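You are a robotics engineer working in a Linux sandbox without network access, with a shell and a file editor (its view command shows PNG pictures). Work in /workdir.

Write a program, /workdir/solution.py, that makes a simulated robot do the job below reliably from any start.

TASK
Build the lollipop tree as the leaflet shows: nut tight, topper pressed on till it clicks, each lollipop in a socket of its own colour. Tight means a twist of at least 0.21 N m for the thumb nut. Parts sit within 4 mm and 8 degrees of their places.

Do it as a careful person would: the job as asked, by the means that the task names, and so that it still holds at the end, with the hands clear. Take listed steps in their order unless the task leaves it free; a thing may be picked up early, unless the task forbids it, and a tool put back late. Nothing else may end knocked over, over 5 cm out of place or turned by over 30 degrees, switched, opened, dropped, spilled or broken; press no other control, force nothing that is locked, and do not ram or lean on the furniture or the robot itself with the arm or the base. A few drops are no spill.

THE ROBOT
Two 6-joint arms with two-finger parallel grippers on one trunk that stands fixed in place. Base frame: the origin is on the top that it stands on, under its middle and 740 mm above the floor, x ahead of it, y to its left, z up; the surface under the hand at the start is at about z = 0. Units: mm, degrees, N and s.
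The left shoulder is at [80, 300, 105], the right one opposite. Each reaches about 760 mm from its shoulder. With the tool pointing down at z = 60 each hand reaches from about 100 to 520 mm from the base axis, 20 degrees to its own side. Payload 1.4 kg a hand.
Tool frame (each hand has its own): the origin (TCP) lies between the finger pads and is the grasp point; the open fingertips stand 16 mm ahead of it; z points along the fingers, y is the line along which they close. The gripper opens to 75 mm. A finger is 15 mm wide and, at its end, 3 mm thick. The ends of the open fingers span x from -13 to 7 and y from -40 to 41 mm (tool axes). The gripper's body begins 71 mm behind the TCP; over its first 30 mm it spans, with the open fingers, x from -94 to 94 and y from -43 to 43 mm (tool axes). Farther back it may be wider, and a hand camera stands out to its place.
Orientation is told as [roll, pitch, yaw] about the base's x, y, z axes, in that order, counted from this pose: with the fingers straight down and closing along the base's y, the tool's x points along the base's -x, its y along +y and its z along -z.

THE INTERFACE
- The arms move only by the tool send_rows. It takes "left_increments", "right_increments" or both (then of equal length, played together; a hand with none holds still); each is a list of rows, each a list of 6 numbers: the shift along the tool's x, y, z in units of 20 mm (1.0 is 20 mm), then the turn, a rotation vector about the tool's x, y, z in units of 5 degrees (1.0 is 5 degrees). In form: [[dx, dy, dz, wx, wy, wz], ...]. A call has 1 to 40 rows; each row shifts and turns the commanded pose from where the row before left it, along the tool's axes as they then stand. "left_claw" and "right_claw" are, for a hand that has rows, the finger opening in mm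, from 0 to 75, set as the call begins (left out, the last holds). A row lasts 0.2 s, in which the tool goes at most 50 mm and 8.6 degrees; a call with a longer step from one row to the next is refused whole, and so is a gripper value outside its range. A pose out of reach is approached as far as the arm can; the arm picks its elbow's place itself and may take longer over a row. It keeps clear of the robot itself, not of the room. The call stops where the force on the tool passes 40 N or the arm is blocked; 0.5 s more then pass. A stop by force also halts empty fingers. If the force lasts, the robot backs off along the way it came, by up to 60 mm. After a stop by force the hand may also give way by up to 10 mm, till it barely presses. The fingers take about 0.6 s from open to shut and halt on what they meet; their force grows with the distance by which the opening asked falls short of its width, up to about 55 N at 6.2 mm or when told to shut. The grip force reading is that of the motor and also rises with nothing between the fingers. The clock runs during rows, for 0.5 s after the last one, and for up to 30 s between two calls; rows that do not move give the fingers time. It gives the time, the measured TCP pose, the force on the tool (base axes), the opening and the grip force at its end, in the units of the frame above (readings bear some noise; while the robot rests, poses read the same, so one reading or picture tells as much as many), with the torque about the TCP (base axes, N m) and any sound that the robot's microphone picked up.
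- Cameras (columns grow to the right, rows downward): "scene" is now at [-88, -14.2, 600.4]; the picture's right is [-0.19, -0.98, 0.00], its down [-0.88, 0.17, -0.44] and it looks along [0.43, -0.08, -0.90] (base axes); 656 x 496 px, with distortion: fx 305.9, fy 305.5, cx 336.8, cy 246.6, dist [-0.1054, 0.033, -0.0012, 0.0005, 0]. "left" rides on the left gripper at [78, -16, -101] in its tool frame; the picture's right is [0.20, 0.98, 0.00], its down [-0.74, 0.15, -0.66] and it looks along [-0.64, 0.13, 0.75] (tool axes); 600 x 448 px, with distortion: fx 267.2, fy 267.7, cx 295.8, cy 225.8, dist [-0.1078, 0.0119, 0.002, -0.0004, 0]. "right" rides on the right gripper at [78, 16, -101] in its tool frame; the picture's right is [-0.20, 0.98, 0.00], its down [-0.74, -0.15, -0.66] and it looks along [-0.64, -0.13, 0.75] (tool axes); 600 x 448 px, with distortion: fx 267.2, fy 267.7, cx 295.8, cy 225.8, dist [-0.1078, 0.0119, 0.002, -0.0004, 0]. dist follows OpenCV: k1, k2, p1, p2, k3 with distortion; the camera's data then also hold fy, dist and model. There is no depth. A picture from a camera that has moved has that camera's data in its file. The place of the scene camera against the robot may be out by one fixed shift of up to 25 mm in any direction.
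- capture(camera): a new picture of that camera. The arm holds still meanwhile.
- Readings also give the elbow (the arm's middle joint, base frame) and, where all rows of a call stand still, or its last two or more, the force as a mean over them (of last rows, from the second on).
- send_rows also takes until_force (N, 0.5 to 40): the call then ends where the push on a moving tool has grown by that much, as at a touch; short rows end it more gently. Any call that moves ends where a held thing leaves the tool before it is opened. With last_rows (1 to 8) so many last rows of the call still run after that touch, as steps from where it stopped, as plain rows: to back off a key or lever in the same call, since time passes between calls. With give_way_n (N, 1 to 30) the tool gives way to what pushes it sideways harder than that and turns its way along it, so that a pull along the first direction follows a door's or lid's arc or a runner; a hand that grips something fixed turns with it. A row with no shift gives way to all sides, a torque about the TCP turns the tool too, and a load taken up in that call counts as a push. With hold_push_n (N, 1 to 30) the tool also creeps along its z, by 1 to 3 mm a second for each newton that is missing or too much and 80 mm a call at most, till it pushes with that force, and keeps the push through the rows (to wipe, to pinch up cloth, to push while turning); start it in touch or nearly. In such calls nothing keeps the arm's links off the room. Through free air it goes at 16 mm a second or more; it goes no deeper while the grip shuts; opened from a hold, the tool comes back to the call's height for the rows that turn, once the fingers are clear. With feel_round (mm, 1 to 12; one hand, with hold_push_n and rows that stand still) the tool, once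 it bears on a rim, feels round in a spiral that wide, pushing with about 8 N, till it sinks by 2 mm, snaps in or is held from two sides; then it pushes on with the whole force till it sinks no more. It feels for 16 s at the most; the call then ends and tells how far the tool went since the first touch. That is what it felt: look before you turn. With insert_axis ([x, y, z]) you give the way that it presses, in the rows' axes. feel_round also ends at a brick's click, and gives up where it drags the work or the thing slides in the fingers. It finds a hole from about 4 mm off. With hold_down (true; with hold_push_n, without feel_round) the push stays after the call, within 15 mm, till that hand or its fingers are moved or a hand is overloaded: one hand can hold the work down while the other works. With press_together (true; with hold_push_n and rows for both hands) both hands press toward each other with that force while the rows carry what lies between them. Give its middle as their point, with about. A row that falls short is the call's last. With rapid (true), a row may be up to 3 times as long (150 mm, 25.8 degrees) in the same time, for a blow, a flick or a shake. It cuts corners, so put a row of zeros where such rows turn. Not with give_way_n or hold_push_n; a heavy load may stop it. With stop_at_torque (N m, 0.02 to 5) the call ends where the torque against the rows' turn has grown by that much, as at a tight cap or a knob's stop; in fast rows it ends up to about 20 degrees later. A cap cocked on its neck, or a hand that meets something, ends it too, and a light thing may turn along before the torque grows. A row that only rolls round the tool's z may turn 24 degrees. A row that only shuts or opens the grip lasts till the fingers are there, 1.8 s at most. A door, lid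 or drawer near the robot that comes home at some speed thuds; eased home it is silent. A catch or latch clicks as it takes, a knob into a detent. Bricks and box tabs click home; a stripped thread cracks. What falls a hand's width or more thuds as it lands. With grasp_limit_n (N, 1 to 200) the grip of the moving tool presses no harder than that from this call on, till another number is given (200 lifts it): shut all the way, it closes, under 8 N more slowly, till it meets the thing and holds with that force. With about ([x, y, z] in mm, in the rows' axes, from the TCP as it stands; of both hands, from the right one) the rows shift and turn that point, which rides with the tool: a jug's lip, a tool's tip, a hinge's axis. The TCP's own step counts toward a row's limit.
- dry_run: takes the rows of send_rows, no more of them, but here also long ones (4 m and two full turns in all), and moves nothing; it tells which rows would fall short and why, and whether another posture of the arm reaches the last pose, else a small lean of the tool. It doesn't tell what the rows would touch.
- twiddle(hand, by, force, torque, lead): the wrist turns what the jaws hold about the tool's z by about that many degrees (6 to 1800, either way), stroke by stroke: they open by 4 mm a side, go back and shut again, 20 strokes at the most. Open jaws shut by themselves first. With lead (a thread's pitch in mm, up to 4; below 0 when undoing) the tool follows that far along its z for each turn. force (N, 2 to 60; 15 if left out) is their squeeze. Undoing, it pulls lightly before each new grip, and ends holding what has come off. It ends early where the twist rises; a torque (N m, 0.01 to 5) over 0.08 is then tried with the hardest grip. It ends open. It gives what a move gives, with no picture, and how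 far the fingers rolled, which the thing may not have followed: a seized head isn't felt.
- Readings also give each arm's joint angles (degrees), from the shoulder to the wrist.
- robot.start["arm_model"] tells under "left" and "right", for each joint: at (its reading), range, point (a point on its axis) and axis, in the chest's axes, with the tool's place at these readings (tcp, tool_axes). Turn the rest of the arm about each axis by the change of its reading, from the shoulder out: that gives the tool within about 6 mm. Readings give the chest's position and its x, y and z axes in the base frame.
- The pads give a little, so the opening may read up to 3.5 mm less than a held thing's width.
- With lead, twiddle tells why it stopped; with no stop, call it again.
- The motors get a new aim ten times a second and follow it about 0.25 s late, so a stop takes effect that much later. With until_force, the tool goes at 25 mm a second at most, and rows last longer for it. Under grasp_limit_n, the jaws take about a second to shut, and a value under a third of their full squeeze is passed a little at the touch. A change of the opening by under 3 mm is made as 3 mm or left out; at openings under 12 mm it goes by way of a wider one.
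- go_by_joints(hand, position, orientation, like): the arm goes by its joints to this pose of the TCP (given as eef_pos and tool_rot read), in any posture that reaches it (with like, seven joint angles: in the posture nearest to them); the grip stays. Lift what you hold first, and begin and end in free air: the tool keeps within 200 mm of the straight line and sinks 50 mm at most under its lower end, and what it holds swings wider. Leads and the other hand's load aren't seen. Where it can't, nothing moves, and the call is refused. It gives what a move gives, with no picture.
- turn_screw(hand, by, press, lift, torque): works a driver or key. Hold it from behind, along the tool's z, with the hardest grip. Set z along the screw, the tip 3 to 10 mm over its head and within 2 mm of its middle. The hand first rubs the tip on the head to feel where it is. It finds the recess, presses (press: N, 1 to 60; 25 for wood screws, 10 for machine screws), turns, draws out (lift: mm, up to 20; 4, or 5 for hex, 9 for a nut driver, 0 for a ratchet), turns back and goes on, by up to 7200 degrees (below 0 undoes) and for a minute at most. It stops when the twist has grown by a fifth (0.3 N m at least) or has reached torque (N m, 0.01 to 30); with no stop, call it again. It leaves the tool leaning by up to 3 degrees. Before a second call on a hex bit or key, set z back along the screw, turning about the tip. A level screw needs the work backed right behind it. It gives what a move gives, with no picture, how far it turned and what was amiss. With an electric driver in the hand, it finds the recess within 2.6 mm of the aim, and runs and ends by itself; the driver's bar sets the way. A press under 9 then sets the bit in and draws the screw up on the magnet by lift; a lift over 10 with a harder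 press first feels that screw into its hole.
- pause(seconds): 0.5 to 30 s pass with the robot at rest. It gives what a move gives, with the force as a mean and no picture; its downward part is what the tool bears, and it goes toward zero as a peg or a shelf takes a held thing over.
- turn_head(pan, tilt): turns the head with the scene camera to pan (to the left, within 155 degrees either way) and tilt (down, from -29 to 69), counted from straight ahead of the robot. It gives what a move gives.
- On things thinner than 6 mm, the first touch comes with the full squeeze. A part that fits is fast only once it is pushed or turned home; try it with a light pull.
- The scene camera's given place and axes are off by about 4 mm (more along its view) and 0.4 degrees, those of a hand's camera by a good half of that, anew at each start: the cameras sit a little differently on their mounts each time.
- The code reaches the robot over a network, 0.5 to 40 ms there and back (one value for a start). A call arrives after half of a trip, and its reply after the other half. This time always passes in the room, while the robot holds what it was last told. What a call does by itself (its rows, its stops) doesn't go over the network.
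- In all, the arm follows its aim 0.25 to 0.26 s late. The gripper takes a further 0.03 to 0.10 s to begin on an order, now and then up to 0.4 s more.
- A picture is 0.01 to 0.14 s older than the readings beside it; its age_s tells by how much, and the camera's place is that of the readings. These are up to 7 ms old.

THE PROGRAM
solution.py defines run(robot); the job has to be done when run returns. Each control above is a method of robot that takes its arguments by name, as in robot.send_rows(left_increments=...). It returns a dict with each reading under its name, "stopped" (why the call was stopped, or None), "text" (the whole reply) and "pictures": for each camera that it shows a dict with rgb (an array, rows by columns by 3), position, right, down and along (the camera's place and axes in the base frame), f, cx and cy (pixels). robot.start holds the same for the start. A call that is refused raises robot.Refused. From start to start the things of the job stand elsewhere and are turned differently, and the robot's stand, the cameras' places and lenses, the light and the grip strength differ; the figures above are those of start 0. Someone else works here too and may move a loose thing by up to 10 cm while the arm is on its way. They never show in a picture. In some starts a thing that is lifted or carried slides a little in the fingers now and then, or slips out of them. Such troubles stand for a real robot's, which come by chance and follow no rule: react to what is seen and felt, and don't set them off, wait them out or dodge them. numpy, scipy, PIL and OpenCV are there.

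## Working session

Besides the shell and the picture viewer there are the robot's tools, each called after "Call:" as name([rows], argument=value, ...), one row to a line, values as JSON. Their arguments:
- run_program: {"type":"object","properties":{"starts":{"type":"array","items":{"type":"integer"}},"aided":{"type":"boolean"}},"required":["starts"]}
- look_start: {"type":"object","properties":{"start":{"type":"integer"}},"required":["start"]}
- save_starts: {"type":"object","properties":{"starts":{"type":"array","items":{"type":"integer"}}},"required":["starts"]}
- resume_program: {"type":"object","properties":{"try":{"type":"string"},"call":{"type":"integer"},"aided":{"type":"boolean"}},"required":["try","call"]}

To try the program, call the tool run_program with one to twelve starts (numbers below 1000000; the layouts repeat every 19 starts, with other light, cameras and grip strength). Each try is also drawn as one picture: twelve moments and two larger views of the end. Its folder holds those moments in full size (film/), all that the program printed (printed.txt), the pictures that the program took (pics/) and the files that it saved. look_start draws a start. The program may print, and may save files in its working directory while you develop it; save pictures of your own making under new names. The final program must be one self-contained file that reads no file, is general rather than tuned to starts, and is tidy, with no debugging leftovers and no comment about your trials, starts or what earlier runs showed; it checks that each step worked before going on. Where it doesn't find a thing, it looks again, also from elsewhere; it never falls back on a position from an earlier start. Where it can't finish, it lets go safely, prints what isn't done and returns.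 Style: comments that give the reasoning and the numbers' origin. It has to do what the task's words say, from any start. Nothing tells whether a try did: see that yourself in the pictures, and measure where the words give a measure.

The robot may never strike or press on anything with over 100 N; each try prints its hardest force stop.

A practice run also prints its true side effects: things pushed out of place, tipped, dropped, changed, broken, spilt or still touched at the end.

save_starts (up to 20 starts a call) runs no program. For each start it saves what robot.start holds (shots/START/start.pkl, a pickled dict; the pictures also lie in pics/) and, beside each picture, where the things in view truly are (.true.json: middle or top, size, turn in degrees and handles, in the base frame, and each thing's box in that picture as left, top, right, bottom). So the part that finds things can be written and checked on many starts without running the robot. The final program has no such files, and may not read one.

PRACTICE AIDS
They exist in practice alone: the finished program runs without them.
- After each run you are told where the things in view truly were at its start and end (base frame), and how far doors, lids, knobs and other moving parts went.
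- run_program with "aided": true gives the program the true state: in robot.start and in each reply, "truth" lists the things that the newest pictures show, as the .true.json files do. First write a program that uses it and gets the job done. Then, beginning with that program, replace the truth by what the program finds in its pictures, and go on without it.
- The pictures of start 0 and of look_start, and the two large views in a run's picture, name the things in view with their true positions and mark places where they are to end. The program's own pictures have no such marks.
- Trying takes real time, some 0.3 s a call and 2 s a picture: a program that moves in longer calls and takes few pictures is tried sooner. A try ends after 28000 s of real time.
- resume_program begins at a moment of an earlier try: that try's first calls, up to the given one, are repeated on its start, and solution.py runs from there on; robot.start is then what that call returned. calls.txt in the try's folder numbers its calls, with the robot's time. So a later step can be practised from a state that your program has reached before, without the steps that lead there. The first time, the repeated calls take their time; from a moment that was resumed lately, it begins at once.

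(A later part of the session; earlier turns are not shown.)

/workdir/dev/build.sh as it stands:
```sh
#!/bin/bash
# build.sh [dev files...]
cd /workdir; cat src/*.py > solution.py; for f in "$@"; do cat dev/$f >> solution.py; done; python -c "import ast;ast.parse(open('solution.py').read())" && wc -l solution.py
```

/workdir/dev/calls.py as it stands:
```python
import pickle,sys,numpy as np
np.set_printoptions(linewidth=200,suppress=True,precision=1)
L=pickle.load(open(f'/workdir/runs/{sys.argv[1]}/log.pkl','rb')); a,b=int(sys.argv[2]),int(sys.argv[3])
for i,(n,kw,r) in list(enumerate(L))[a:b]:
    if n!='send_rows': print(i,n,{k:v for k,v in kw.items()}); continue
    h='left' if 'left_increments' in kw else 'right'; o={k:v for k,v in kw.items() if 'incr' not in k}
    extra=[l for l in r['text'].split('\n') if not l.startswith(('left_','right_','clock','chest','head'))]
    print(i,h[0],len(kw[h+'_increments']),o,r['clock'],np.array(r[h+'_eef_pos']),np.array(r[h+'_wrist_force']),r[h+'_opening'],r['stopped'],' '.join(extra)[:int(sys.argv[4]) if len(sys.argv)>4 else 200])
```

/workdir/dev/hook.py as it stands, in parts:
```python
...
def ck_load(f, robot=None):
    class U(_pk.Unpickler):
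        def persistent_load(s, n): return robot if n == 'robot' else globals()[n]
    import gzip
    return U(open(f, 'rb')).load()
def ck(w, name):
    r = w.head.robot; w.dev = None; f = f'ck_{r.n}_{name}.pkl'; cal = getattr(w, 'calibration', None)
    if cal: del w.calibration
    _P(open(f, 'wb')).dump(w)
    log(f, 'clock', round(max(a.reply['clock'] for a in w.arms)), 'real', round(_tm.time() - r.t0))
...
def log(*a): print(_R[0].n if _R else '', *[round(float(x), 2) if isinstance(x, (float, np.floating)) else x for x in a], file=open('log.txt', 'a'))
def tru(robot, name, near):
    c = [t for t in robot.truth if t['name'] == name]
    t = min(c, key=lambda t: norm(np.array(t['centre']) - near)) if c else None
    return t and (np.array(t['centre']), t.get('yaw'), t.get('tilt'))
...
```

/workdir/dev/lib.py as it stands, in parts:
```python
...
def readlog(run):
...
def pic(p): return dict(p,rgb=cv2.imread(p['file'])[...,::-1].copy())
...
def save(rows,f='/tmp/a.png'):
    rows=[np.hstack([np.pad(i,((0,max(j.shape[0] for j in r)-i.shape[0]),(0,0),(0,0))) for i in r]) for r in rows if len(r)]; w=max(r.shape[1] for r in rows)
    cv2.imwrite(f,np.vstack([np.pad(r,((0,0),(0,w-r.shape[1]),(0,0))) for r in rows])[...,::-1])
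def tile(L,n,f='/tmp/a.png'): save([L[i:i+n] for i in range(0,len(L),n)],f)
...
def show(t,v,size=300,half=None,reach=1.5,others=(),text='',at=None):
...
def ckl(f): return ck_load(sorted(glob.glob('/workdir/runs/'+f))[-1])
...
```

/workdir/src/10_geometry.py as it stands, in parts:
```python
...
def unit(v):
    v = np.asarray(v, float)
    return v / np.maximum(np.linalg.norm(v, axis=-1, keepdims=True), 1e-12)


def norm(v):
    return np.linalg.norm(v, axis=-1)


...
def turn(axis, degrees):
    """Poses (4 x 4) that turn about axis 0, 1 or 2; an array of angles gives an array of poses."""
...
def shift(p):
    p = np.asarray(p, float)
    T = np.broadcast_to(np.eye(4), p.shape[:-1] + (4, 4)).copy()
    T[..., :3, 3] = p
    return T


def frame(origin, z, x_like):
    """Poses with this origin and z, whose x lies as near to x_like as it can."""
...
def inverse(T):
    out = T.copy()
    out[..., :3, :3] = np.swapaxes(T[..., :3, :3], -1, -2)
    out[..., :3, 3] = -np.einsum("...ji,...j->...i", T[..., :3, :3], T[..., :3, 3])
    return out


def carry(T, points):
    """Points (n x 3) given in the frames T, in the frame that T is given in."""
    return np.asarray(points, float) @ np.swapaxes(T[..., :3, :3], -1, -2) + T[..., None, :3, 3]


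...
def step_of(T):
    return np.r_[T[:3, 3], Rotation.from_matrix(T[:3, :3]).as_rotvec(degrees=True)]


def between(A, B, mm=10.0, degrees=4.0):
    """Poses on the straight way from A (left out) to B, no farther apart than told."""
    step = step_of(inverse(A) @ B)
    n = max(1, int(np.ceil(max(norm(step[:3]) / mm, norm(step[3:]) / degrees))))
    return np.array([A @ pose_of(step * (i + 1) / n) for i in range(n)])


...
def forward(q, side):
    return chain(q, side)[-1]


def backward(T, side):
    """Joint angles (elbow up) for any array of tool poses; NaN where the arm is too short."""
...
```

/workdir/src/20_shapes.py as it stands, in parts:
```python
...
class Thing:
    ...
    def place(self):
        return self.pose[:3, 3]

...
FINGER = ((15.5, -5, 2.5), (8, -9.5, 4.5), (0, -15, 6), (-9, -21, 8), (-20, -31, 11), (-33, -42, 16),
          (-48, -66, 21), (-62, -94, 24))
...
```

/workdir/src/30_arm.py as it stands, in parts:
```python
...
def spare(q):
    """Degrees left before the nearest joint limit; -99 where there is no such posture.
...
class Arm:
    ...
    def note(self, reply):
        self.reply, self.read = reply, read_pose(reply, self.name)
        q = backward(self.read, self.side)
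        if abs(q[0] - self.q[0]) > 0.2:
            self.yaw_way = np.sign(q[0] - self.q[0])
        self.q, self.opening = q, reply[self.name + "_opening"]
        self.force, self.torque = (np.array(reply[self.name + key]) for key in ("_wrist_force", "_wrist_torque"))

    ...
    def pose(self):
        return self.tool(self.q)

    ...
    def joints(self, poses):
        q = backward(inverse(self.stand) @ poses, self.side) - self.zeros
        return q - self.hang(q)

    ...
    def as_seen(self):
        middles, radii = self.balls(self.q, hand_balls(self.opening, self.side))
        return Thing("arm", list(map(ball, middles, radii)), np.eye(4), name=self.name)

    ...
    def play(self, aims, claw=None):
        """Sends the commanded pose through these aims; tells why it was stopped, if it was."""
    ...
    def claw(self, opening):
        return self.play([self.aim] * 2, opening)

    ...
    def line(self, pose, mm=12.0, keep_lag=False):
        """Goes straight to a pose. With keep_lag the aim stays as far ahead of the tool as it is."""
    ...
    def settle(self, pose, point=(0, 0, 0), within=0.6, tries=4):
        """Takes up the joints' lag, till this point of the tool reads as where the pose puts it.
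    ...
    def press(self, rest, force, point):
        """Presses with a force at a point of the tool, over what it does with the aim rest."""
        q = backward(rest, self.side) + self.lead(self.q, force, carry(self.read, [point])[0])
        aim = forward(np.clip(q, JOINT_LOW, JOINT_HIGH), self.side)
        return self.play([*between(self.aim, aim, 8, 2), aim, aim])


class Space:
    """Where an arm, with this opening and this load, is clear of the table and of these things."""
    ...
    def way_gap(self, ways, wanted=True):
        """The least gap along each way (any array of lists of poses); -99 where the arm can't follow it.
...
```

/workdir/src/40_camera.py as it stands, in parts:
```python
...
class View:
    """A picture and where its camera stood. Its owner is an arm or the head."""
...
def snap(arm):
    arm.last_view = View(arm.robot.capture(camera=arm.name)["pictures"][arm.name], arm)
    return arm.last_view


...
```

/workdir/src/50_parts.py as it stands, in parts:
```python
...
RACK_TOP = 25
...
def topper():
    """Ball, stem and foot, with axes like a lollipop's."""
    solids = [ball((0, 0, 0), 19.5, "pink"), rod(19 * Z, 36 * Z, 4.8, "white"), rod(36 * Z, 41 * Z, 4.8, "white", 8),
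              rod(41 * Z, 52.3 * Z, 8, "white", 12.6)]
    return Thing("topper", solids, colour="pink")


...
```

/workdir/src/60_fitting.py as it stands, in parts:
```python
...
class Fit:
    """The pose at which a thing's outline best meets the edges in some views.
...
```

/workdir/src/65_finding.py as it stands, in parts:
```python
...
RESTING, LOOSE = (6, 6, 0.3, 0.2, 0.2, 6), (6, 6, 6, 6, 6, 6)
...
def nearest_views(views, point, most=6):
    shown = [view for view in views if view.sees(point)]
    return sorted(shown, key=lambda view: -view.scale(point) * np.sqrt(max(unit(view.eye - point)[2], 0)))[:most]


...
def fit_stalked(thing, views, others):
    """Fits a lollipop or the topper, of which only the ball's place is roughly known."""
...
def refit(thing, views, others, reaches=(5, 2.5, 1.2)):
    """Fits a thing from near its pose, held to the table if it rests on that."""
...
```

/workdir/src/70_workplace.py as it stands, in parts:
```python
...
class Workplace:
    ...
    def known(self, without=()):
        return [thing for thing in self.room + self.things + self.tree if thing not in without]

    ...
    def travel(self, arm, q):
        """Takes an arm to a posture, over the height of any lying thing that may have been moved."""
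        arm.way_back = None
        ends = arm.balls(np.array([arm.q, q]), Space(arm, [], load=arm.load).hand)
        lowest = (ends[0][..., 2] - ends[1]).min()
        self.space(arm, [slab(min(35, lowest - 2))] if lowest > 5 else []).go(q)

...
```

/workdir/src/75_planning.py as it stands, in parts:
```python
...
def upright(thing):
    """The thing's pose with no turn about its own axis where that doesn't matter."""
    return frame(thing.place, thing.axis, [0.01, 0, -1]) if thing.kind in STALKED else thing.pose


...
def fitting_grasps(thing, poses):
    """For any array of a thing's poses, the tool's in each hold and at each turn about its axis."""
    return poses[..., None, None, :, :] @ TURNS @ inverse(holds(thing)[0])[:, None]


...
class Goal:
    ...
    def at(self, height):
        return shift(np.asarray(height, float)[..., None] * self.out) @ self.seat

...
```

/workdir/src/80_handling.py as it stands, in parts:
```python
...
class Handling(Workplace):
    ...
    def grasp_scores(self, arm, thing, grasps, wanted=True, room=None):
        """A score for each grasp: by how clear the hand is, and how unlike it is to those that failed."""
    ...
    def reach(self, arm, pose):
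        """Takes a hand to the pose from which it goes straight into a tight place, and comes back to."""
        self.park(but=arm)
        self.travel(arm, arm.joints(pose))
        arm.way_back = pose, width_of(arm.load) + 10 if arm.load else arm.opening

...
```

View /tmp/a.png

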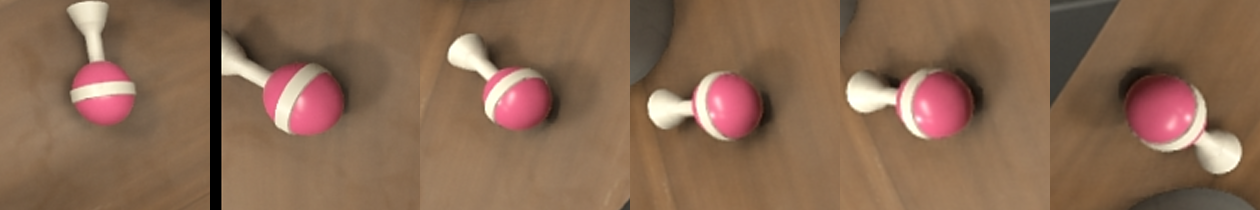

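```bash
cd /workdir; python dev/calls.py 024_start0 10 19 300;  python dev/calls.py 024_start0 32 40 300; cat > /tmp/t.py <<'E'
exec(open('/workdir/dev/lib.py').read())
f=sorted(glob.glob('/workdir/runs/024_start0/pics/*left.png')); print(len(f))
g=sorted(glob.glob('/workdir/runs/024_start0/film/*')); print(g[-3:])
save([[cv2.imread(x)[:300,100:500,::-1] for x in (f[-8],f[-4],f[-1])],[cv2.imread(x)[...,::-1] for x in g[-5::3]]])
E
python /tmp/t.py
```

```text
10 r 2 {'right_claw': 0.0} 126.6 [ 315.5 -301.5  405. ] [-0.4  0.8  0.6] 0.0 None right joints allow a turn about the tool's z of: [120.0, -120.0]
11 r 23 {} 131.7 [354.7 255.9  90.6] [-0.6  0.3  1. ] 0.0 None right joints allow a turn about the tool's z of: [40.0, -190.0]
12 r 5 {} 133.6 [352.9 256.4  53.5] [0.1 0.3 0.5] 0.0 stopped in row 5 (left hand): the force on the tool passed its limit at 40 N (the readings are from after the stop); the commanded pose is now the measured one right joints allow a turn about the tool's z of: [40.0, -190.0] stops so far: 1, the hardest at 40 N stopped in row 5 (left hand): the force on the tool passed its limit at 40 N (the readings are from after the stop); the commanded pose is now the measured one
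13 r 4 {} 134.9 [352.7 256.5  44.9] [-0.2  0.  -0.3] 0.0 None right joints allow a turn about the tool's z of: [40.0, -190.0] stops so far: 1, the hardest at 40 N
14 r 2 {} 135.8 [352.  258.3  46.6] [ 3.2  4.2 -0.5] 0.0 None right joints allow a turn about the tool's z of: [40.0, -190.0] stops so far: 1, the hardest at 40 N
15 r 2 {} 136.7 [353.7 257.8  44.7] [ 0.2 -0.3  0.5] 0.0 None right joints allow a turn about the tool's z of: [40.0, -190.0] stops so far: 1, the hardest at 40 N
16 r 2 {} 137.7 [353.5 256.1  43.7] [-0.6  0.4  0.4] 0.0 None right joints allow a turn about the tool's z of: [40.0, -190.0] stops so far: 1, the hardest at 40 N
17 r 25 {} 143.7 [350.1 249.8  41.6] [-1.6 -0.7  0.2] 0.0 stopped in row 25 (right hand): the arm was blocked; the commanded pose is now the measured one right joints allow a turn about the tool's z of: [40.0, -190.0] stops so far: 2, the hardest at 40 N stopped in row 25 (right hand): the arm was blocked; the commanded pose is now the measured one
18 l 5 {} 145.2 [341.3 322.4  94.6] [-0.9 -0.4 -1.6] 25.2 None left joints allow a turn about the tool's z of: [110.0, -130.0] stops so far: 2, the hardest at 40 N
32 l 4 {} 154.4 [347.7 321.3 120.4] [-1.8 -1.2 -6.4] 24.9 None left joints allow a turn about the tool's z of: [110.0, -130.0] stops so far: 2, the hardest at 40 N
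33 capture {'camera': 'left'}
34 l 11 {} 157.1 [334.8 323.7 108.8] [ 3.5  0.7 -7. ] 25.5 None left joints allow a turn about the tool's z of: [110.0, -130.0] stops so far: 2, the hardest at 40 N
35 r 5 {} 158.6 [349.1 256.3  50.4] [1.2 3.5 4. ] 0.0 None right joints allow a turn about the tool's z of: [40.0, -190.0] stops so far: 2, the hardest at 40 N
36 r 5 {} 160.3 [352.3 252.9  59.2] [ 5.9  8.6 -1.4] 0.0 None right joints allow a turn about the tool's z of: [40.0, -190.0] stops so far: 2, the hardest at 40 N
37 l 6 {} 162.1 [330.6 323.5 136.7] [ 0.  -0.4 -2.6] 0.0 None left joints allow a turn about the tool's z of: [110.0, -130.0] stops so far: 2, the hardest at 40 N
9
['/workdir/runs/024_start0/film/09_134s.png', '/workdir/runs/024_start0/film/10_152s.png', '/workdir/runs/024_start0/film/11_162s.png']
```

View /tmp/a.png

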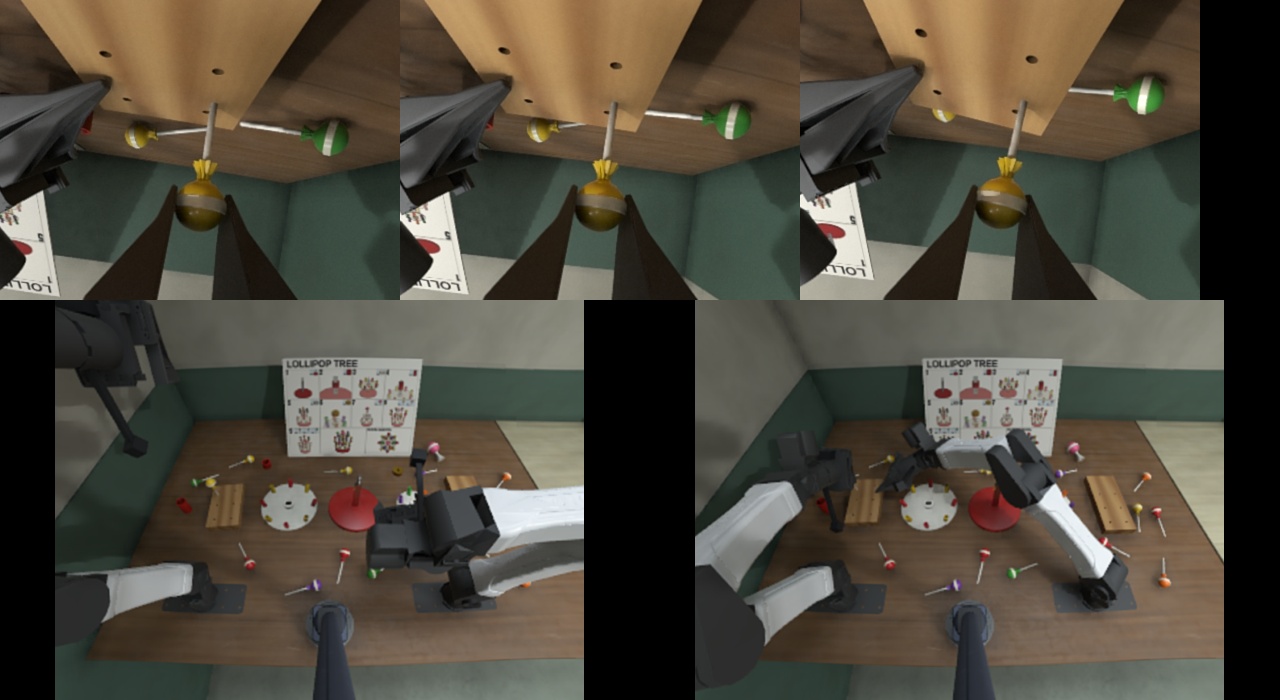

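```bash
cd /workdir; cat > dev/e9.py <<'E'
def experiment(robot, w):
    t = [t for t in w.things if t.kind == 'lollipop' and t.place[2] > 70][0]
    arm, other = w.arms; r = min((x for x in w.things if x.kind == 'rack'), key=lambda x: norm(x.place - t.place))
    grasps = fitting_grasps(t, upright(t))[:2].reshape(-1, 4, 4)
    ways = (shift(t.place) @ turn(2, [-30, -15, 0, 15, 30]) @ shift(-t.place)) @ grasps[:, None]
    sc = w.grasp_scores(arm, t, grasps) + np.minimum(5, Space(arm, w.known([t]), 40).way_gap(ways)) - 3 * grasps[:, 1, 2]
    g = grasps[sc.argmax()]; log('score', sc.max(), g[:3, 2])
    arm.claw(45); w.reach(arm, shift(30 * Z) @ g); v = snap(arm); f = refit(t, [v], w.known([t])); g = shift(f.pose[:3, 3] - t.place) @ g; t.pose = f.pose
    arm.line(shift(7 * Z) @ g); arm.settle(g)
    n, tip, near = 30000, FINGER[0][0] * Z, t.place * [1, 1, 0] + 25 * Z
    points = carry(r.pose, w.rng.uniform(-1, 1, (n, 3)) * (r.solids[0].half - 12) * [1, 1, 0] + RACK_TOP * Z)
    ahead = unit(points - other.foot) * w.rng.uniform(0, 2, (n, 1)) - Z + w.rng.normal(size=(n, 3)) * 0.3
    poses = frame(points, ahead, w.rng.normal(size=(n, 3))) @ shift(-tip); q = other.joints(poses)
    lead = other.lead(q, -Z, points); give = norm((forward(q + lead, -1) - forward(q, -1))[:, :3, 3])
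    good = np.flatnonzero((spare(q) > 3) & (spare(q + lead * 10) > 0) & (norm(points - near) < 50))[:1500]
    space = Space(other, w.known() + [arm.as_seen(), arm.as_seen().at(shift(40 * Z))], 0)
    gaps = space.way_gap(shift([8 * Z, 45 * Z]) @ poses[good, None])
    costs = np.where(gaps > 4, norm(points[good] - near) + give[good] * 8, np.inf); k = good[costs.argmin()]; pose = poses[k]
    log(len(good), np.isfinite(costs).sum(), points[k] - near, pose[:3, 2], give[k], lead[k])
    other.claw(0); w.travel(other, other.joints(shift(45 * Z) @ pose)); other.line(shift(7 * Z) @ pose); other.settle(shift(2 * Z) @ pose, tip)
    rest = shift(-2 * Z) @ other.aim; F = 80 / give[k]
    log(other.press(rest, -F * Z, tip), F, other.force, step_of(inverse(pose) @ other.pose)); snap(other)
    ck(w, 'held')
    log(arm.claw(0), arm.opening); snap(arm); start = arm.read; c = carry(start, carry(inverse(arm.pose), [t.place]))[0]; mid = carry(inverse(start), [c])[0]; risen = 0
    for i, pull in enumerate([3, 6, 6, 8, 8, 8, 10, 10, 10, 10]):
        a = 30 * np.sin(np.linspace(0, 4 * np.pi, 48)) * (i > 0)
        q = backward(shift(c + (risen + 2) * Z) @ turn(2, a) @ shift(-c) @ start, 1); aims = forward(q + arm.lead(q, pull * Z, c), 1)
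        s = arm.play([*between(arm.aim, aims[0], 6, 2), *(aims[1:] if i else []), aims[-1]])
        risen = carry(arm.read, [mid])[0, 2] - c[2]; snap(arm)
        log(pull, s, risen, arm.force, arm.opening, np.array(arm.reply['right_wrist_force']), np.array(arm.reply['right_eef_pos']), tru(robot, t.name, t.place))
        if s: other.note(arm.reply); other.aim = other.read; other.press(rest, -F * Z, tip)
        if risen > 22 or arm.opening < 20: break
    arm.line(arm.pose); snap(arm); other.press(rest, 0 * Z, tip); snap(other)
E
dev/build.sh hook.py e9.py
cat > /tmp/t.py <<'E'
exec(open('/workdir/dev/lib.py').read())
L=readlog('023_start17'); w=ckl('023_start17/ck_*'); V=[]
for n,kw,rep in L:
    if n=='send_rows':
        for b in w.arms: b.note(rep)
    if n=='capture': V.append(View(pic(rep['pictures'][kw['camera']]),w.head if kw['camera']=='scene' else w.arms[kw['camera']=='right']))
c=np.array([80,-100,20.]);N=nearest_views(V,c)
f=fit_stalked(topper().at(shift(c)),N,w.known()); t=topper().at(f.pose)
g=Fit(t,N,LOOSE,(5,2.5,1.2)); print(g.pose,g.share)
save([[show(t,v,210,50) for v in N],[show(t.at(g.pose),v,210,50) for v in N]])
print([(v.owner.name,v.eye) for v in N])
E
python /tmp/t.py
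```

```text
2469 solution.py
[[ -0.06   0.31  -0.95  77.11]
 [ -0.     0.95   0.31 -98.28]
 [  1.     0.02  -0.06  21.85]
 [  0.     0.     0.     1.  ]] [0.55 0.62 0.45 0.45]
[('right', array([  55.46, -147.19,  311.77])), ('right', array([159.47, -35.75, 295.82])), ('right', array([227.5 , -74.27, 305.26])), ('right', array([ 251.96, -217.5 ,  297.52])), ('right', array([327.18, -83.34, 331.27])), ('right', array([ 305.39, -238.92,  301.67]))]
```

Call:
resume_program(try="023_start0", call=60, aided=true)

```text
start 0: the program ran to its end; ended at 155 s after 31 calls; force stops 3, the hardest at 40 N; side effects: lt block is still touched; lt pop does not stay where it was left; picture: runs/025_start0/film.png
truly, at the start (base frame, mm): short sleeve middle [485.0, 202.0, 11.0], turned -13.0 degrees; long sleeve middle [312.0, 422.0, 23.0], turned -7.0 degrees; large tier middle [325.0, 115.0, 15.0], turned -89.0 degrees; small tier middle [324.0, -253.0, 15.0], turned 13.0 degrees; red lollipop middle [141.0, -32.0, 9.0], turned 76.0 degrees; yellow lollipop middle [273.0, -493.0, 9.0], turned 78.0 degrees; red lollipop middle [259.0, -555.0, 9.0], turned 91.0 degrees; yellow lollipop middle [348.0, 326.0, 51.0], turned 108.0 degrees; red lollipop middle [180.0, -387.0, 9.0], turned 151.0 degrees; yellow lollipop middle [453.0, -32.0, 9.0], turned -5.0 degrees; red lollipop middle [167.0, 216.0, 9.0], turned -56.0 degrees; yellow lollipop middle [495.0, 290.0, 9.0], turned 19.0 degrees; green lollipop middle [130.0, -134.0, 9.0], turned -158.0 degrees; purple lollipop middle [82.0, 62.0, 9.0], turned 15.0 degrees; orange lollipop middle [112.0, -498.0, 9.0], turned -120.0 degrees; green lollipop middle [424.0, 395.0, 9.0], turned -146.0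 degrees
truly, at the end (base frame, mm): short sleeve middle [485.0, 202.0, 11.0], turned -13.0 degrees; long sleeve middle [312.0, 422.0, 23.0], turned -7.0 degrees; large tier middle [325.0, 115.0, 15.0], turned -89.0 degrees; small tier middle [324.0, -253.0, 15.0], turned 13.0 degrees; red lollipop middle [141.0, -32.0, 9.0], turned 76.0 degrees; yellow lollipop middle [273.0, -493.0, 9.0], turned 78.0 degrees; red lollipop middle [259.0, -555.0, 9.0], turned 91.0 degrees; yellow lollipop middle [336.0, 356.0, 54.0], turned 137.0 degrees; red lollipop middle [180.0, -387.0, 9.0], turned 151.0 degrees; yellow lollipop middle [453.0, -32.0, 9.0], turned -5.0 degrees; red lollipop middle [167.0, 216.0, 9.0], turned -56.0 degrees; yellow lollipop middle [495.0, 290.0, 9.0], turned 19.0 degrees; green lollipop middle [130.0, -134.0, 9.0], turned -158.0 degrees; purple lollipop middle [82.0, 62.0, 9.0], turned 15.0 degrees; orange lollipop middle [112.0, -498.0, 9.0], turned -120.0 degrees; green lollipop middle [424.0, 395.0, 9.0], turned -146.0 degrees
```

```bash
cd /workdir; cut -c1-220 runs/025*/log.txt
```

```text
60 score 18.76 [ 0.6 -0.6 -0.6]
65 1500 391 [  5.9 -13.    0.3] [ 0.2  0.8 -0.6] 11.48 [ 0.   0.5  0.3  1.   0.3 -0.2]
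73 None 6.97 [-1.6 -1.3  7.5] [ 1.3 -2.9 -1.6  1.   0.5  0.3]
74 ck_74_held.pkl clock 133 real 35
75 None 25.2
78 3 None 0.72 [ 1.  -0.5 -2.6] 25.2 [-0.5 -0.9  7.1] [346.9 301.   41.1] (array([346., 329.,  51.]), 116.0, 2)
80 6 stopped in row 15 (left hand): the force on the tool passed its limit at 40 N (the readings are from after the stop); the commanded pose is now the measured one 7.56 [ 1.  -1.2 -1.5] 25.2 [1.3 1.4 0.2] [345.5 306.5 
83 6 stopped in row 2 (left hand): the force on the tool passed its limit at 40 N (the readings are from after the stop); the commanded pose is now the measured one 10.47 [ 2.4 -1.2 -1.5] 25.2 [0.1 1.4 0.1] [345.3 306.5 
86 8 stopped in row 19 (left hand): the held thing left the tool; the commanded pose is now the measured one 49.02 [-1.1  0.6 -0.5] 0.0 [ 0.7  1.3 -0.4] [353.3 303.1  49.5] (array([343., 358.,  56.]), 144.0, 4)
```

View /tmp/a.png

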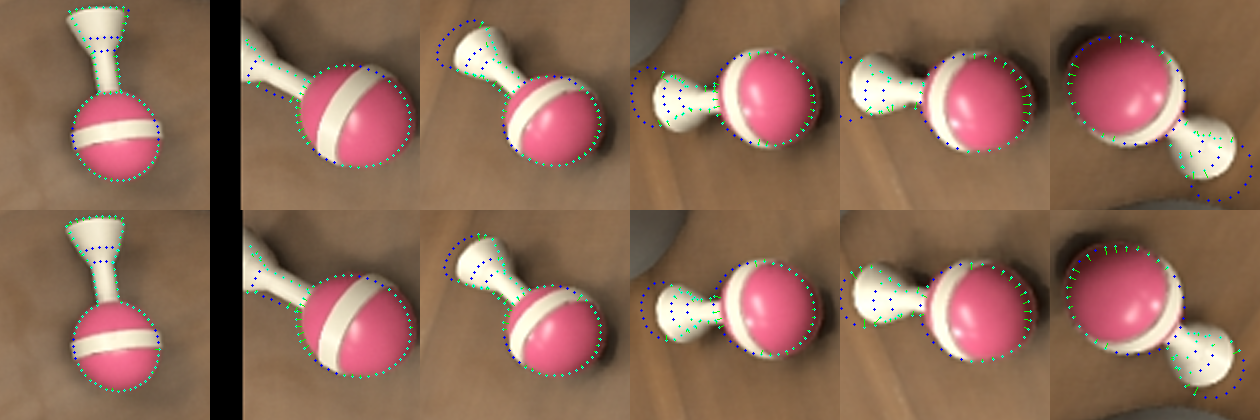

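```bash
cd /workdir; cat > /tmp/t.py <<'E'
exec(open('/workdir/dev/lib.py').read())
f=sorted(glob.glob('/workdir/runs/025_start0/pics/*left.png')); g=sorted(glob.glob('/workdir/runs/025_start0/pics/*right.png'))
tile([cv2.imread(x)[:260,140:460,::-1] for x in f[-6:]+[g[-2],g[-1]]],4)
E
python /tmp/t.py
```

```text
(no output)
```

View /tmp/a.png

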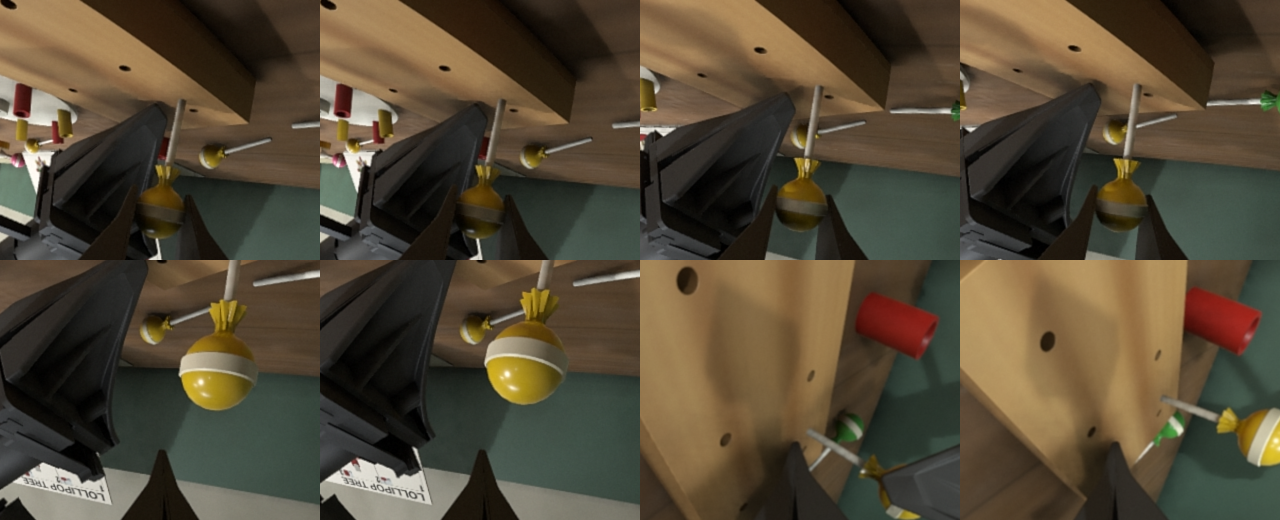

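```bash
cd /workdir; python - <<'E'
s=open('dev/e9.py').read()
s=s.replace("grasps = fitting_grasps(t, upright(t))[:2].reshape(-1, 4, 4)","grasps = fitting_grasps(t, upright(t))[2:].reshape(-1, 4, 4) @ shift((5, 0, 16))")
s=s.replace("enumerate([3, 6, 6, 8, 8, 8, 10, 10, 10, 10])","enumerate([3] + [7] * 24)").replace("a = 30 * np.sin(np.linspace(0, 4 * np.pi, 48)) * (i > 0)","a = np.zeros(14)")
s=s.replace("log(pull, s, risen,","log(pull, s and s[:44], risen,").replace("other.press(rest, -F * Z, tip)\n        if risen > 22","log(other.press(rest, -F * Z, tip))\n        if risen > 30")
open('dev/e9.py','w').write(s)
E
dev/build.sh hook.py e9.py
```

```text
2469 solution.py
```

Call:
resume_program(try="023_start0", call=60, aided=true)

```text
start 0: the program ran to its end; ended at 174 s after 42 calls; force stops 1, the hardest at 40 N; side effects: none; picture: runs/026_start0/film.png
truly, at the start (base frame, mm): short sleeve middle [485.0, 202.0, 11.0], turned -13.0 degrees; long sleeve middle [312.0, 422.0, 23.0], turned -7.0 degrees; large tier middle [325.0, 115.0, 15.0], turned -89.0 degrees; small tier middle [324.0, -253.0, 15.0], turned 13.0 degrees; red lollipop middle [141.0, -32.0, 9.0], turned 76.0 degrees; yellow lollipop middle [273.0, -493.0, 9.0], turned 78.0 degrees; red lollipop middle [259.0, -555.0, 9.0], turned 91.0 degrees; yellow lollipop middle [348.0, 326.0, 51.0], turned 108.0 degrees; red lollipop middle [180.0, -387.0, 9.0], turned 151.0 degrees; yellow lollipop middle [453.0, -32.0, 9.0], turned -5.0 degrees; red lollipop middle [167.0, 216.0, 9.0], turned -56.0 degrees; yellow lollipop middle [495.0, 290.0, 9.0], turned 19.0 degrees; green lollipop middle [130.0, -134.0, 9.0], turned -158.0 degrees; purple lollipop middle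 [82.0, 62.0, 9.0], turned 15.0 degrees; orange lollipop middle [112.0, -498.0, 9.0], turned -120.0 degrees; green lollipop middle [424.0, 395.0, 9.0], turned -146.0 degrees
truly, at the end (base frame, mm): short sleeve middle [485.0, 202.0, 11.0], turned -13.0 degrees; long sleeve middle [692.0, 442.0, 23.0], turned 127.0 degrees; large tier middle [325.0, 115.0, 15.0], turned -89.0 degrees; small tier middle [324.0, -253.0, 15.0], turned 13.0 degrees; red lollipop middle [141.0, -32.0, 9.0], turned 76.0 degrees; yellow lollipop middle [273.0, -493.0, 9.0], turned 78.0 degrees; red lollipop middle [259.0, -555.0, 9.0], turned 91.0 degrees; yellow lollipop middle [366.0, 347.0, 61.0], turned 5.0 degrees; red lollipop middle [180.0, -387.0, 9.0], turned 151.0 degrees; yellow lollipop middle [453.0, -32.0, 9.0], turned -5.0 degrees; red lollipop middle [167.0, 216.0, 9.0], turned -56.0 degrees; yellow lollipop middle [495.0, 290.0, 9.0], turned 19.0 degrees; green lollipop middle [130.0, -134.0, 9.0], turned -158.0 degrees; purple lollipop middle [82.0, 62.0, 9.0], turned 15.0 degrees; orange lollipop middle [112.0, -498.0, 9.0], turned -120.0 degrees; green lollipop middle [431.0, 400.0, 30.0], turned 106.0 degrees
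```

```bash
cd /workdir; cut -c1-220 runs/026*/log.txt
```

```text
60 score 18.21 [ 0.8 -0.4 -0.4]
68 1500 186 [ 19.1 -16.6   0.3] [ 0.   0.8 -0.6] 10.78 [ 0.   0.5  0.3  0.9  0.5 -0.2]
76 None 7.42 [0.8 0.8 7.8] [-0.5 -3.7 -0.4  0.9 -0.3  0.3]
77 ck_77_held.pkl clock 136 real 45
78 None 24.0
81 3 None 0.29 [ 1.1 -0.3 -2.7] 24.0 [0.  0.5 8.6] [358.5 295.   40. ] (array([346., 331.,  52.]), 108.0, 0)
83 7 None 2.38 [ 0.5 -1.  -8.1] 24.0 [-0.4  0.2  7.9] [357.3 296.7  42.5] (array([346., 334.,  55.]), 103.0, 0)
85 7 None 3.28 [  4.2  -0.6 -11.8] 24.0 [-0.6 -0.2 10.6] [354.  297.1  43.9] (array([344., 336.,  56.]), 98.0, 2)
87 7 None 4.19 [ 1.4 -0.7 -7.3] 23.7 [-2.3 -2.2 10.9] [352.3 297.8  44.7] (array([344., 338.,  58.]), 95.0, 2)
89 7 None 5.47 [  1.7   0.4 -11.5] 23.1 [-1.9  1.   9.7] [347.5 298.7  46.2] (array([343., 340.,  60.]), 86.0, 2)
91 7 None 7.76 [ 0.3  0.7 -8.2] 23.1 [-1.9  1.1  9.5] [347.1 298.3  44.9] (array([344., 339.,  61.]), 78.0, 4)
93 7 None 11.93 [  2.8  -0.8 -10.2] 23.4 [-2.8 -1.   7.9] [344.4 300.   46.1] (array([342., 340.,  64.]), 71.0, 5)
95 7 stopped in row 12 (right hand): the force on 14.53 [ 1.1  0.1 -1.8] 22.2 [1.2 1.2 0. ] [355.1 289.9  23.9] (array([333., 338.,  66.]), 45.0, 3)
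96 None
98 7 None 45.01 [ 0.1 -2.  -3.4] 22.5 [-1.6 -1.4  4.8] [356.3 287.   16.9] (array([358., 341.,  93.]), 40.0, 25)
```

```bash
cd /workdir; cat > /tmp/t.py <<'E'
exec(open('/workdir/dev/lib.py').read())
f=sorted(glob.glob('/workdir/runs/026_start0/pics/*left.png')); g=sorted(glob.glob('/workdir/runs/026_start0/film/*.png'))
a=[cv2.imread(x)[:260,140:460,::-1] for x in f[-11:-7:3]+f[-6:]]
save([a[:4],a[4:],[cv2.imread(x)[100:400,:640,::-1] for x in (g[-3],g[-1])]])
E
python /tmp/t.py
```

```text
(no output)
```

View /tmp/a.png

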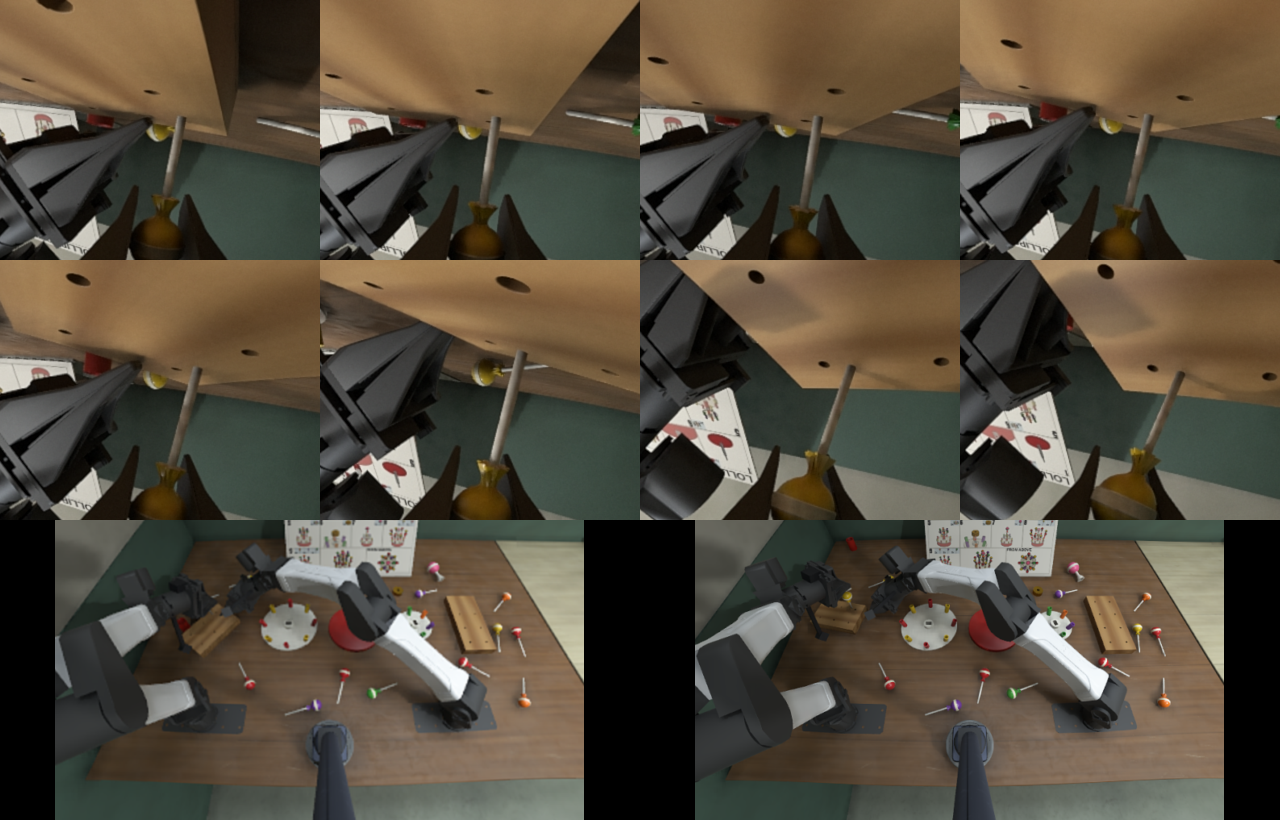

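```bash
cd /workdir; python - <<'E'
s=open('dev/e9.py').read()
s=s.replace("poses = frame(points, ahead, w.rng.normal(size=(n, 3))) @ shift(-tip); q = other.joints(poses)",
"poses = frame(points, ahead, Z * w.rng.choice([-1, 1], (n, 1))) @ shift(-tip); q = other.joints(poses); OPEN = 56\n    tips = carry(inverse(r.pose) @ poses, [tip + Y * OPEN / 2, tip - Y * OPEN / 2]); inside = (np.abs(tips[..., :2]) < r.solids[0].half[:2] - 8).all((1, 2))\n    tree = ck_load('/workdir/runs/022_start0/ck_579_lollipop.pkl').tree; w.room += tree")
s=s.replace("& (norm(points - near) < 50))","& inside & (norm(points - near) < 50))").replace("at(shift(40 * Z))], 0)","at(shift(40 * Z))], OPEN)").replace("other.claw(0)","other.claw(OPEN)")
s=s.replace("[3] + [7] * 24","[3] + [6] * 24").replace("tru(robot, t.name, t.place))","tru(robot, t.name, t.place)); snap(other)")
s=s.replace("F = 80 / give[k]","F = 85 / give[k]").replace("if risen > 30","if risen > 26")
open('dev/e9.py','w').write(s)
E
dev/build.sh hook.py e9.py
```

```text
2471 solution.py
```

Call:
resume_program(try="023_start0", call=60, aided=true)

```text
start 0: the program ran to its end; ended at 119 s after 6 calls; force stops 0; side effects: none; picture: runs/027_start0/film.png
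truly, at the start (base frame, mm): short sleeve middle [485.0, 202.0, 11.0], turned -13.0 degrees; long sleeve middle [312.0, 422.0, 23.0], turned -7.0 degrees; large tier middle [325.0, 115.0, 15.0], turned -89.0 degrees; small tier middle [324.0, -253.0, 15.0], turned 13.0 degrees; red lollipop middle [141.0, -32.0, 9.0], turned 76.0 degrees; yellow lollipop middle [273.0, -493.0, 9.0], turned 78.0 degrees; red lollipop middle [259.0, -555.0, 9.0], turned 91.0 degrees; yellow lollipop middle [348.0, 326.0, 51.0], turned 108.0 degrees; red lollipop middle [180.0, -387.0, 9.0], turned 151.0 degrees; yellow lollipop middle [453.0, -32.0, 9.0], turned -5.0 degrees; red lollipop middle [167.0, 216.0, 9.0], turned -56.0 degrees; yellow lollipop middle [495.0, 290.0, 9.0], turned 19.0 degrees; green lollipop middle [130.0, -134.0, 9.0], turned -158.0 degrees; purple lollipop middle [82.0, 62.0, 9.0], turned 15.0 degrees; orange lollipop middle [112.0, -498.0, 9.0], turned -120.0 degrees; green lollipop middle [424.0, 395.0, 9.0], turned -146.0 degrees
truly, at the end (base frame, mm): short sleeve middle [485.0, 202.0, 11.0], turned -13.0 degrees; long sleeve middle [312.0, 422.0, 23.0], turned -7.0 degrees; large tier middle [325.0, 115.0, 15.0], turned -89.0 degrees; small tier middle [324.0, -253.0, 15.0], turned 13.0 degrees; red lollipop middle [141.0, -32.0, 9.0], turned 76.0 degrees; yellow lollipop middle [273.0, -493.0, 9.0], turned 78.0 degrees; red lollipop middle [259.0, -555.0, 9.0], turned 91.0 degrees; yellow lollipop middle [348.0, 326.0, 51.0], turned 108.0 degrees; red lollipop middle [180.0, -387.0, 9.0], turned 151.0 degrees; yellow lollipop middle [453.0, -32.0, 9.0], turned -5.0 degrees; red lollipop middle [167.0, 216.0, 9.0], turned -56.0 degrees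; yellow lollipop middle [495.0, 290.0, 9.0], turned 19.0 degrees; green lollipop middle [130.0, -134.0, 9.0], turned -158.0 degrees; purple lollipop middle [82.0, 62.0, 9.0], turned 15.0 degrees; orange lollipop middle [112.0, -498.0, 9.0], turned -120.0 degrees; green lollipop middle [424.0, 395.0, 9.0], turned -146.0 degrees

    other.claw(OPEN); w.travel(other, other.joints(shift(45 * Z) @ pose)); other.line(shift(7 * Z) @ pose); other.settle(shift(2 * Z) @ pose, tip)
                      ~~~~~~~~^^^^^^^^^^^^^^^^^^^^^^^^^^^^^^^^^^^^^^^^^^^
  File "solution.py", line 1425, in travel
    self.space(arm, [slab(min(35, lowest - 2))] if lowest > 5 else []).go(q)
    ~~~~~~~~~~~~~~~~~~~~~~~~~~~~~~~~~~~~~~~~~~~~~~~~~~~~~~~~~~~~~~~~~~~~~^^^
  File "solution.py", line 611, in go
    if self.arm.sweep(self.route(goal), 0.6 if self.arm.load else 1.0):
                      ~~~~~~~~~~^^^^^^
  File "solution.py", line 588, in route
    if free(*ends):
       ~~~~^^^^^^^
  File "solution.py", line 583, in free
    q = a + (b - a) * np.linspace(0, 1, 2 + int(norm((b - a) * LEVERS) / 12))[:, None]
                                            ~~~^^^^^^^^^^^^^^^^^^^^^^^^^^^^^
ValueError: cannot convert float NaN to integer
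```

```bash
cd /workdir; cut -c1-220 runs/027*/log.txt
```

```text
60 score 18.21 [ 0.8 -0.4 -0.4]
65 1500 0 [-28.9  -6.8   0.2] [ 0.2  0.7 -0.7] 10.72 [ 0.   0.5  0.3  0.9  0.1 -0. ]
```

```bash
cd /workdir; cat > /tmp/t.py <<'E'
exec(open('/workdir/dev/lib.py').read())
w=ckl('022_start0/ck_579*'); arm,other=w.arms
t=[t for t in w.things if t.kind=='lollipop' and t.place[2]>70][0]; r=[x for x in w.things if x.name=='144 mm rack'][0]
n,tip,near=60000,FINGER[0][0]*Z,t.place*[1,1,0]+25*Z
points = carry(r.pose, w.rng.uniform(-1, 1, (n, 3)) * (r.solids[0].half - 12) * [1, 1, 0] + RACK_TOP * Z)
ahead = unit(points - other.foot) * w.rng.uniform(0, 2, (n, 1)) - Z + w.rng.normal(size=(n, 3)) * 0.3
poses = frame(points, ahead, Z * w.rng.choice([-1, 1], (n, 1))) @ shift(-tip); q = other.joints(poses); OPEN=56
tips = carry(inverse(r.pose) @ poses, [tip + Y * OPEN / 2, tip - Y * OPEN / 2]); inside = (np.abs(tips[..., :2]) < r.solids[0].half[:2] - 8).all((1, 2))
lead = other.lead(q, -Z, points); give = norm((forward(q + lead, -1) - forward(q, -1))[:, :3, 3])
good = np.flatnonzero((spare(q) > 3) & (spare(q + lead * 7) > 0) & inside & (norm(points - near) < 50))[:1500]
for name,th in (('none',[]),('rack',[r]),('tree',w.tree),('things',w.things),('all',w.known())):
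    g=Space(other,th,OPEN).way_gap(shift([8*Z,45*Z])@poses[good,None]); print(name,(g>4).sum(),g.max(), (g>0).sum())
k=good[g>0]; print(np.c_[points[k]-near,poses[k,:3,2],poses[k,2,0],give[k],g[g>0]][:12])
E
python /tmp/t.py
```

```text
none 860 25.0 935
rack 1 4.034852475841859 933
tree 860 25.0 935
things 1 4.034852475841859 911
all 1 4.034852475841859 911
[[ -3.54 -37.24   0.42   0.47   0.69  -0.55  -0.83  11.61   3.01]
 [-21.49 -26.54   0.43   0.28   0.81  -0.51  -0.86  11.99   2.85]
 [-32.42 -30.61   0.42   0.11   0.73  -0.68  -0.74  10.18   3.71]
 [-12.05 -13.27   0.45   0.31   0.75  -0.58  -0.82  11.74   3.16]
 [  7.52 -27.39   0.44   0.48   0.69  -0.55  -0.84  11.86   2.99]
 [-12.1  -30.36   0.43   0.27   0.68  -0.68  -0.73  10.48   3.72]
 [-14.17 -38.49   0.42   0.46   0.74  -0.49  -0.87  12.02   2.73]
 [-43.22  -8.18   0.46   0.1    0.8   -0.59  -0.8   11.19   3.25]
 [ -6.44 -36.26   0.42   0.44   0.65  -0.62  -0.79  11.05   3.34]
 [-37.69 -27.08   0.43   0.19   0.87  -0.45  -0.89  12.14   2.59]
 [-33.87 -18.02   0.44   0.11   0.77  -0.63  -0.77  10.76   3.46]
 [-33.54 -25.28   0.43   0.39   0.67  -0.64  -0.77  10.85   3.46]]
```

```bash
cd /workdir; python - <<'E'
s=open('dev/e9.py').read()
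s=s.replace("30000, FINGER[0][0] * Z,","60000, np.array([6.5, 0, 15.5]),").replace("Z * w.rng.choice([-1, 1], (n, 1))","-Z")
open('dev/e9.py','w').write(s)
E
dev/build.sh hook.py e9.py
```

```text
2471 solution.py
```

Call:
resume_program(try="023_start0", call=60, aided=true)

```text
start 0: the program ran to its end; ended at 151 s after 32 calls; force stops 0; side effects: lt pop is still touched; lt block does not stay where it was left; lt pop does not stay where it was left; picture: runs/028_start0/film.png
truly, at the start (base frame, mm): short sleeve middle [485.0, 202.0, 11.0], turned -13.0 degrees; long sleeve middle [312.0, 422.0, 23.0], turned -7.0 degrees; large tier middle [325.0, 115.0, 15.0], turned -89.0 degrees; small tier middle [324.0, -253.0, 15.0], turned 13.0 degrees; red lollipop middle [141.0, -32.0, 9.0], turned 76.0 degrees; yellow lollipop middle [273.0, -493.0, 9.0], turned 78.0 degrees; red lollipop middle [259.0, -555.0, 9.0], turned 91.0 degrees; yellow lollipop middle [348.0, 326.0, 51.0], turned 108.0 degrees; red lollipop middle [180.0, -387.0, 9.0], turned 151.0 degrees; yellow lollipop middle [453.0, -32.0, 9.0], turned -5.0 degrees; red lollipop middle [167.0, 216.0, 9.0], turned -56.0 degrees; yellow lollipop middle [495.0, 290.0, 9.0], turned 19.0 degrees; green lollipop middle [130.0, -134.0, 9.0], turned -158.0 degrees; purple lollipop middle [82.0, 62.0, 9.0], turned 15.0 degrees; orange lollipop middle [112.0, -498.0, 9.0], turned -120.0 degrees; green lollipop middle [424.0, 395.0, 9.0], turned -146.0 degrees
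truly, at the end (base frame, mm): long sleeve middle [336.0, 452.0, 23.0], turned -13.0 degrees; large tier middle [322.0, 112.0, 15.0], turned -90.0 degrees; small tier middle [324.0, -253.0, 15.0], turned 13.0 degrees; red lollipop middle [141.0, -32.0, 9.0], turned 76.0 degrees; yellow lollipop middle [273.0, -493.0, 9.0], turned 78.0 degrees; red lollipop middle [259.0, -555.0, 9.0], turned 91.0 degrees; yellow lollipop middle [348.0, 352.0, 83.0], turned 33.0 degrees; red lollipop middle [180.0, -387.0, 9.0], turned 151.0 degrees; red lollipop middle [167.0, 216.0, 9.0], turned -56.0 degrees; yellow lollipop middle [495.0, 290.0, 9.0], turned 19.0 degrees; green lollipop middle [130.0, -134.0, 9.0], turned -158.0 degrees; purple lollipop middle [82.0, 62.0, 9.0], turned 15.0 degrees; orange lollipop middle [112.0, -498.0, 9.0], turned -120.0 degrees; green lollipop middle [424.0, 395.0, 9.0], turned -146.0 degrees; purple lollipop middle [447.0, -320.0, 9.0], turned -159.0 degrees; orange lollipop middle [405.0, -561.0, 9.0], turned 41.0 degrees
```

```bash
cd /workdir; cut -c1-220 runs/028*/log.txt
```

```text
60 score 18.21 [ 0.8 -0.4 -0.4]
68 1500 24 [ -4.1 -29.4   0.3] [-0.1  0.9 -0.5] 10.32 [ 0.   0.5  0.3  0.9  0.3 -0. ]
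76 None 8.24 [1.8 1.8 7.4] [ 5.7  1.3 -0.9  0.   1.   0.2]
77 ck_77_held.pkl clock 136 real 53
78 None 24.6
81 3 None 0.9 [0.2 0.2 0. ] 24.6 [-0.3  1.2  5.7] [342.9 286.1  43. ] (array([351., 333.,  52.]), 115.0, 4)
84 6 None 17.12 [-0.2 -1.4 -2.2] 23.4 [0.6 0.8 8.1] [340.1 273.9  30. ] (array([352., 338.,  69.]), 76.0, 9)
87 6 None 37.64 [-1.3  0.5  0.3] 23.7 [0.3 0.4 6.9] [340.8 273.7  30. ] (array([356., 341.,  89.]), 74.0, 15)
```

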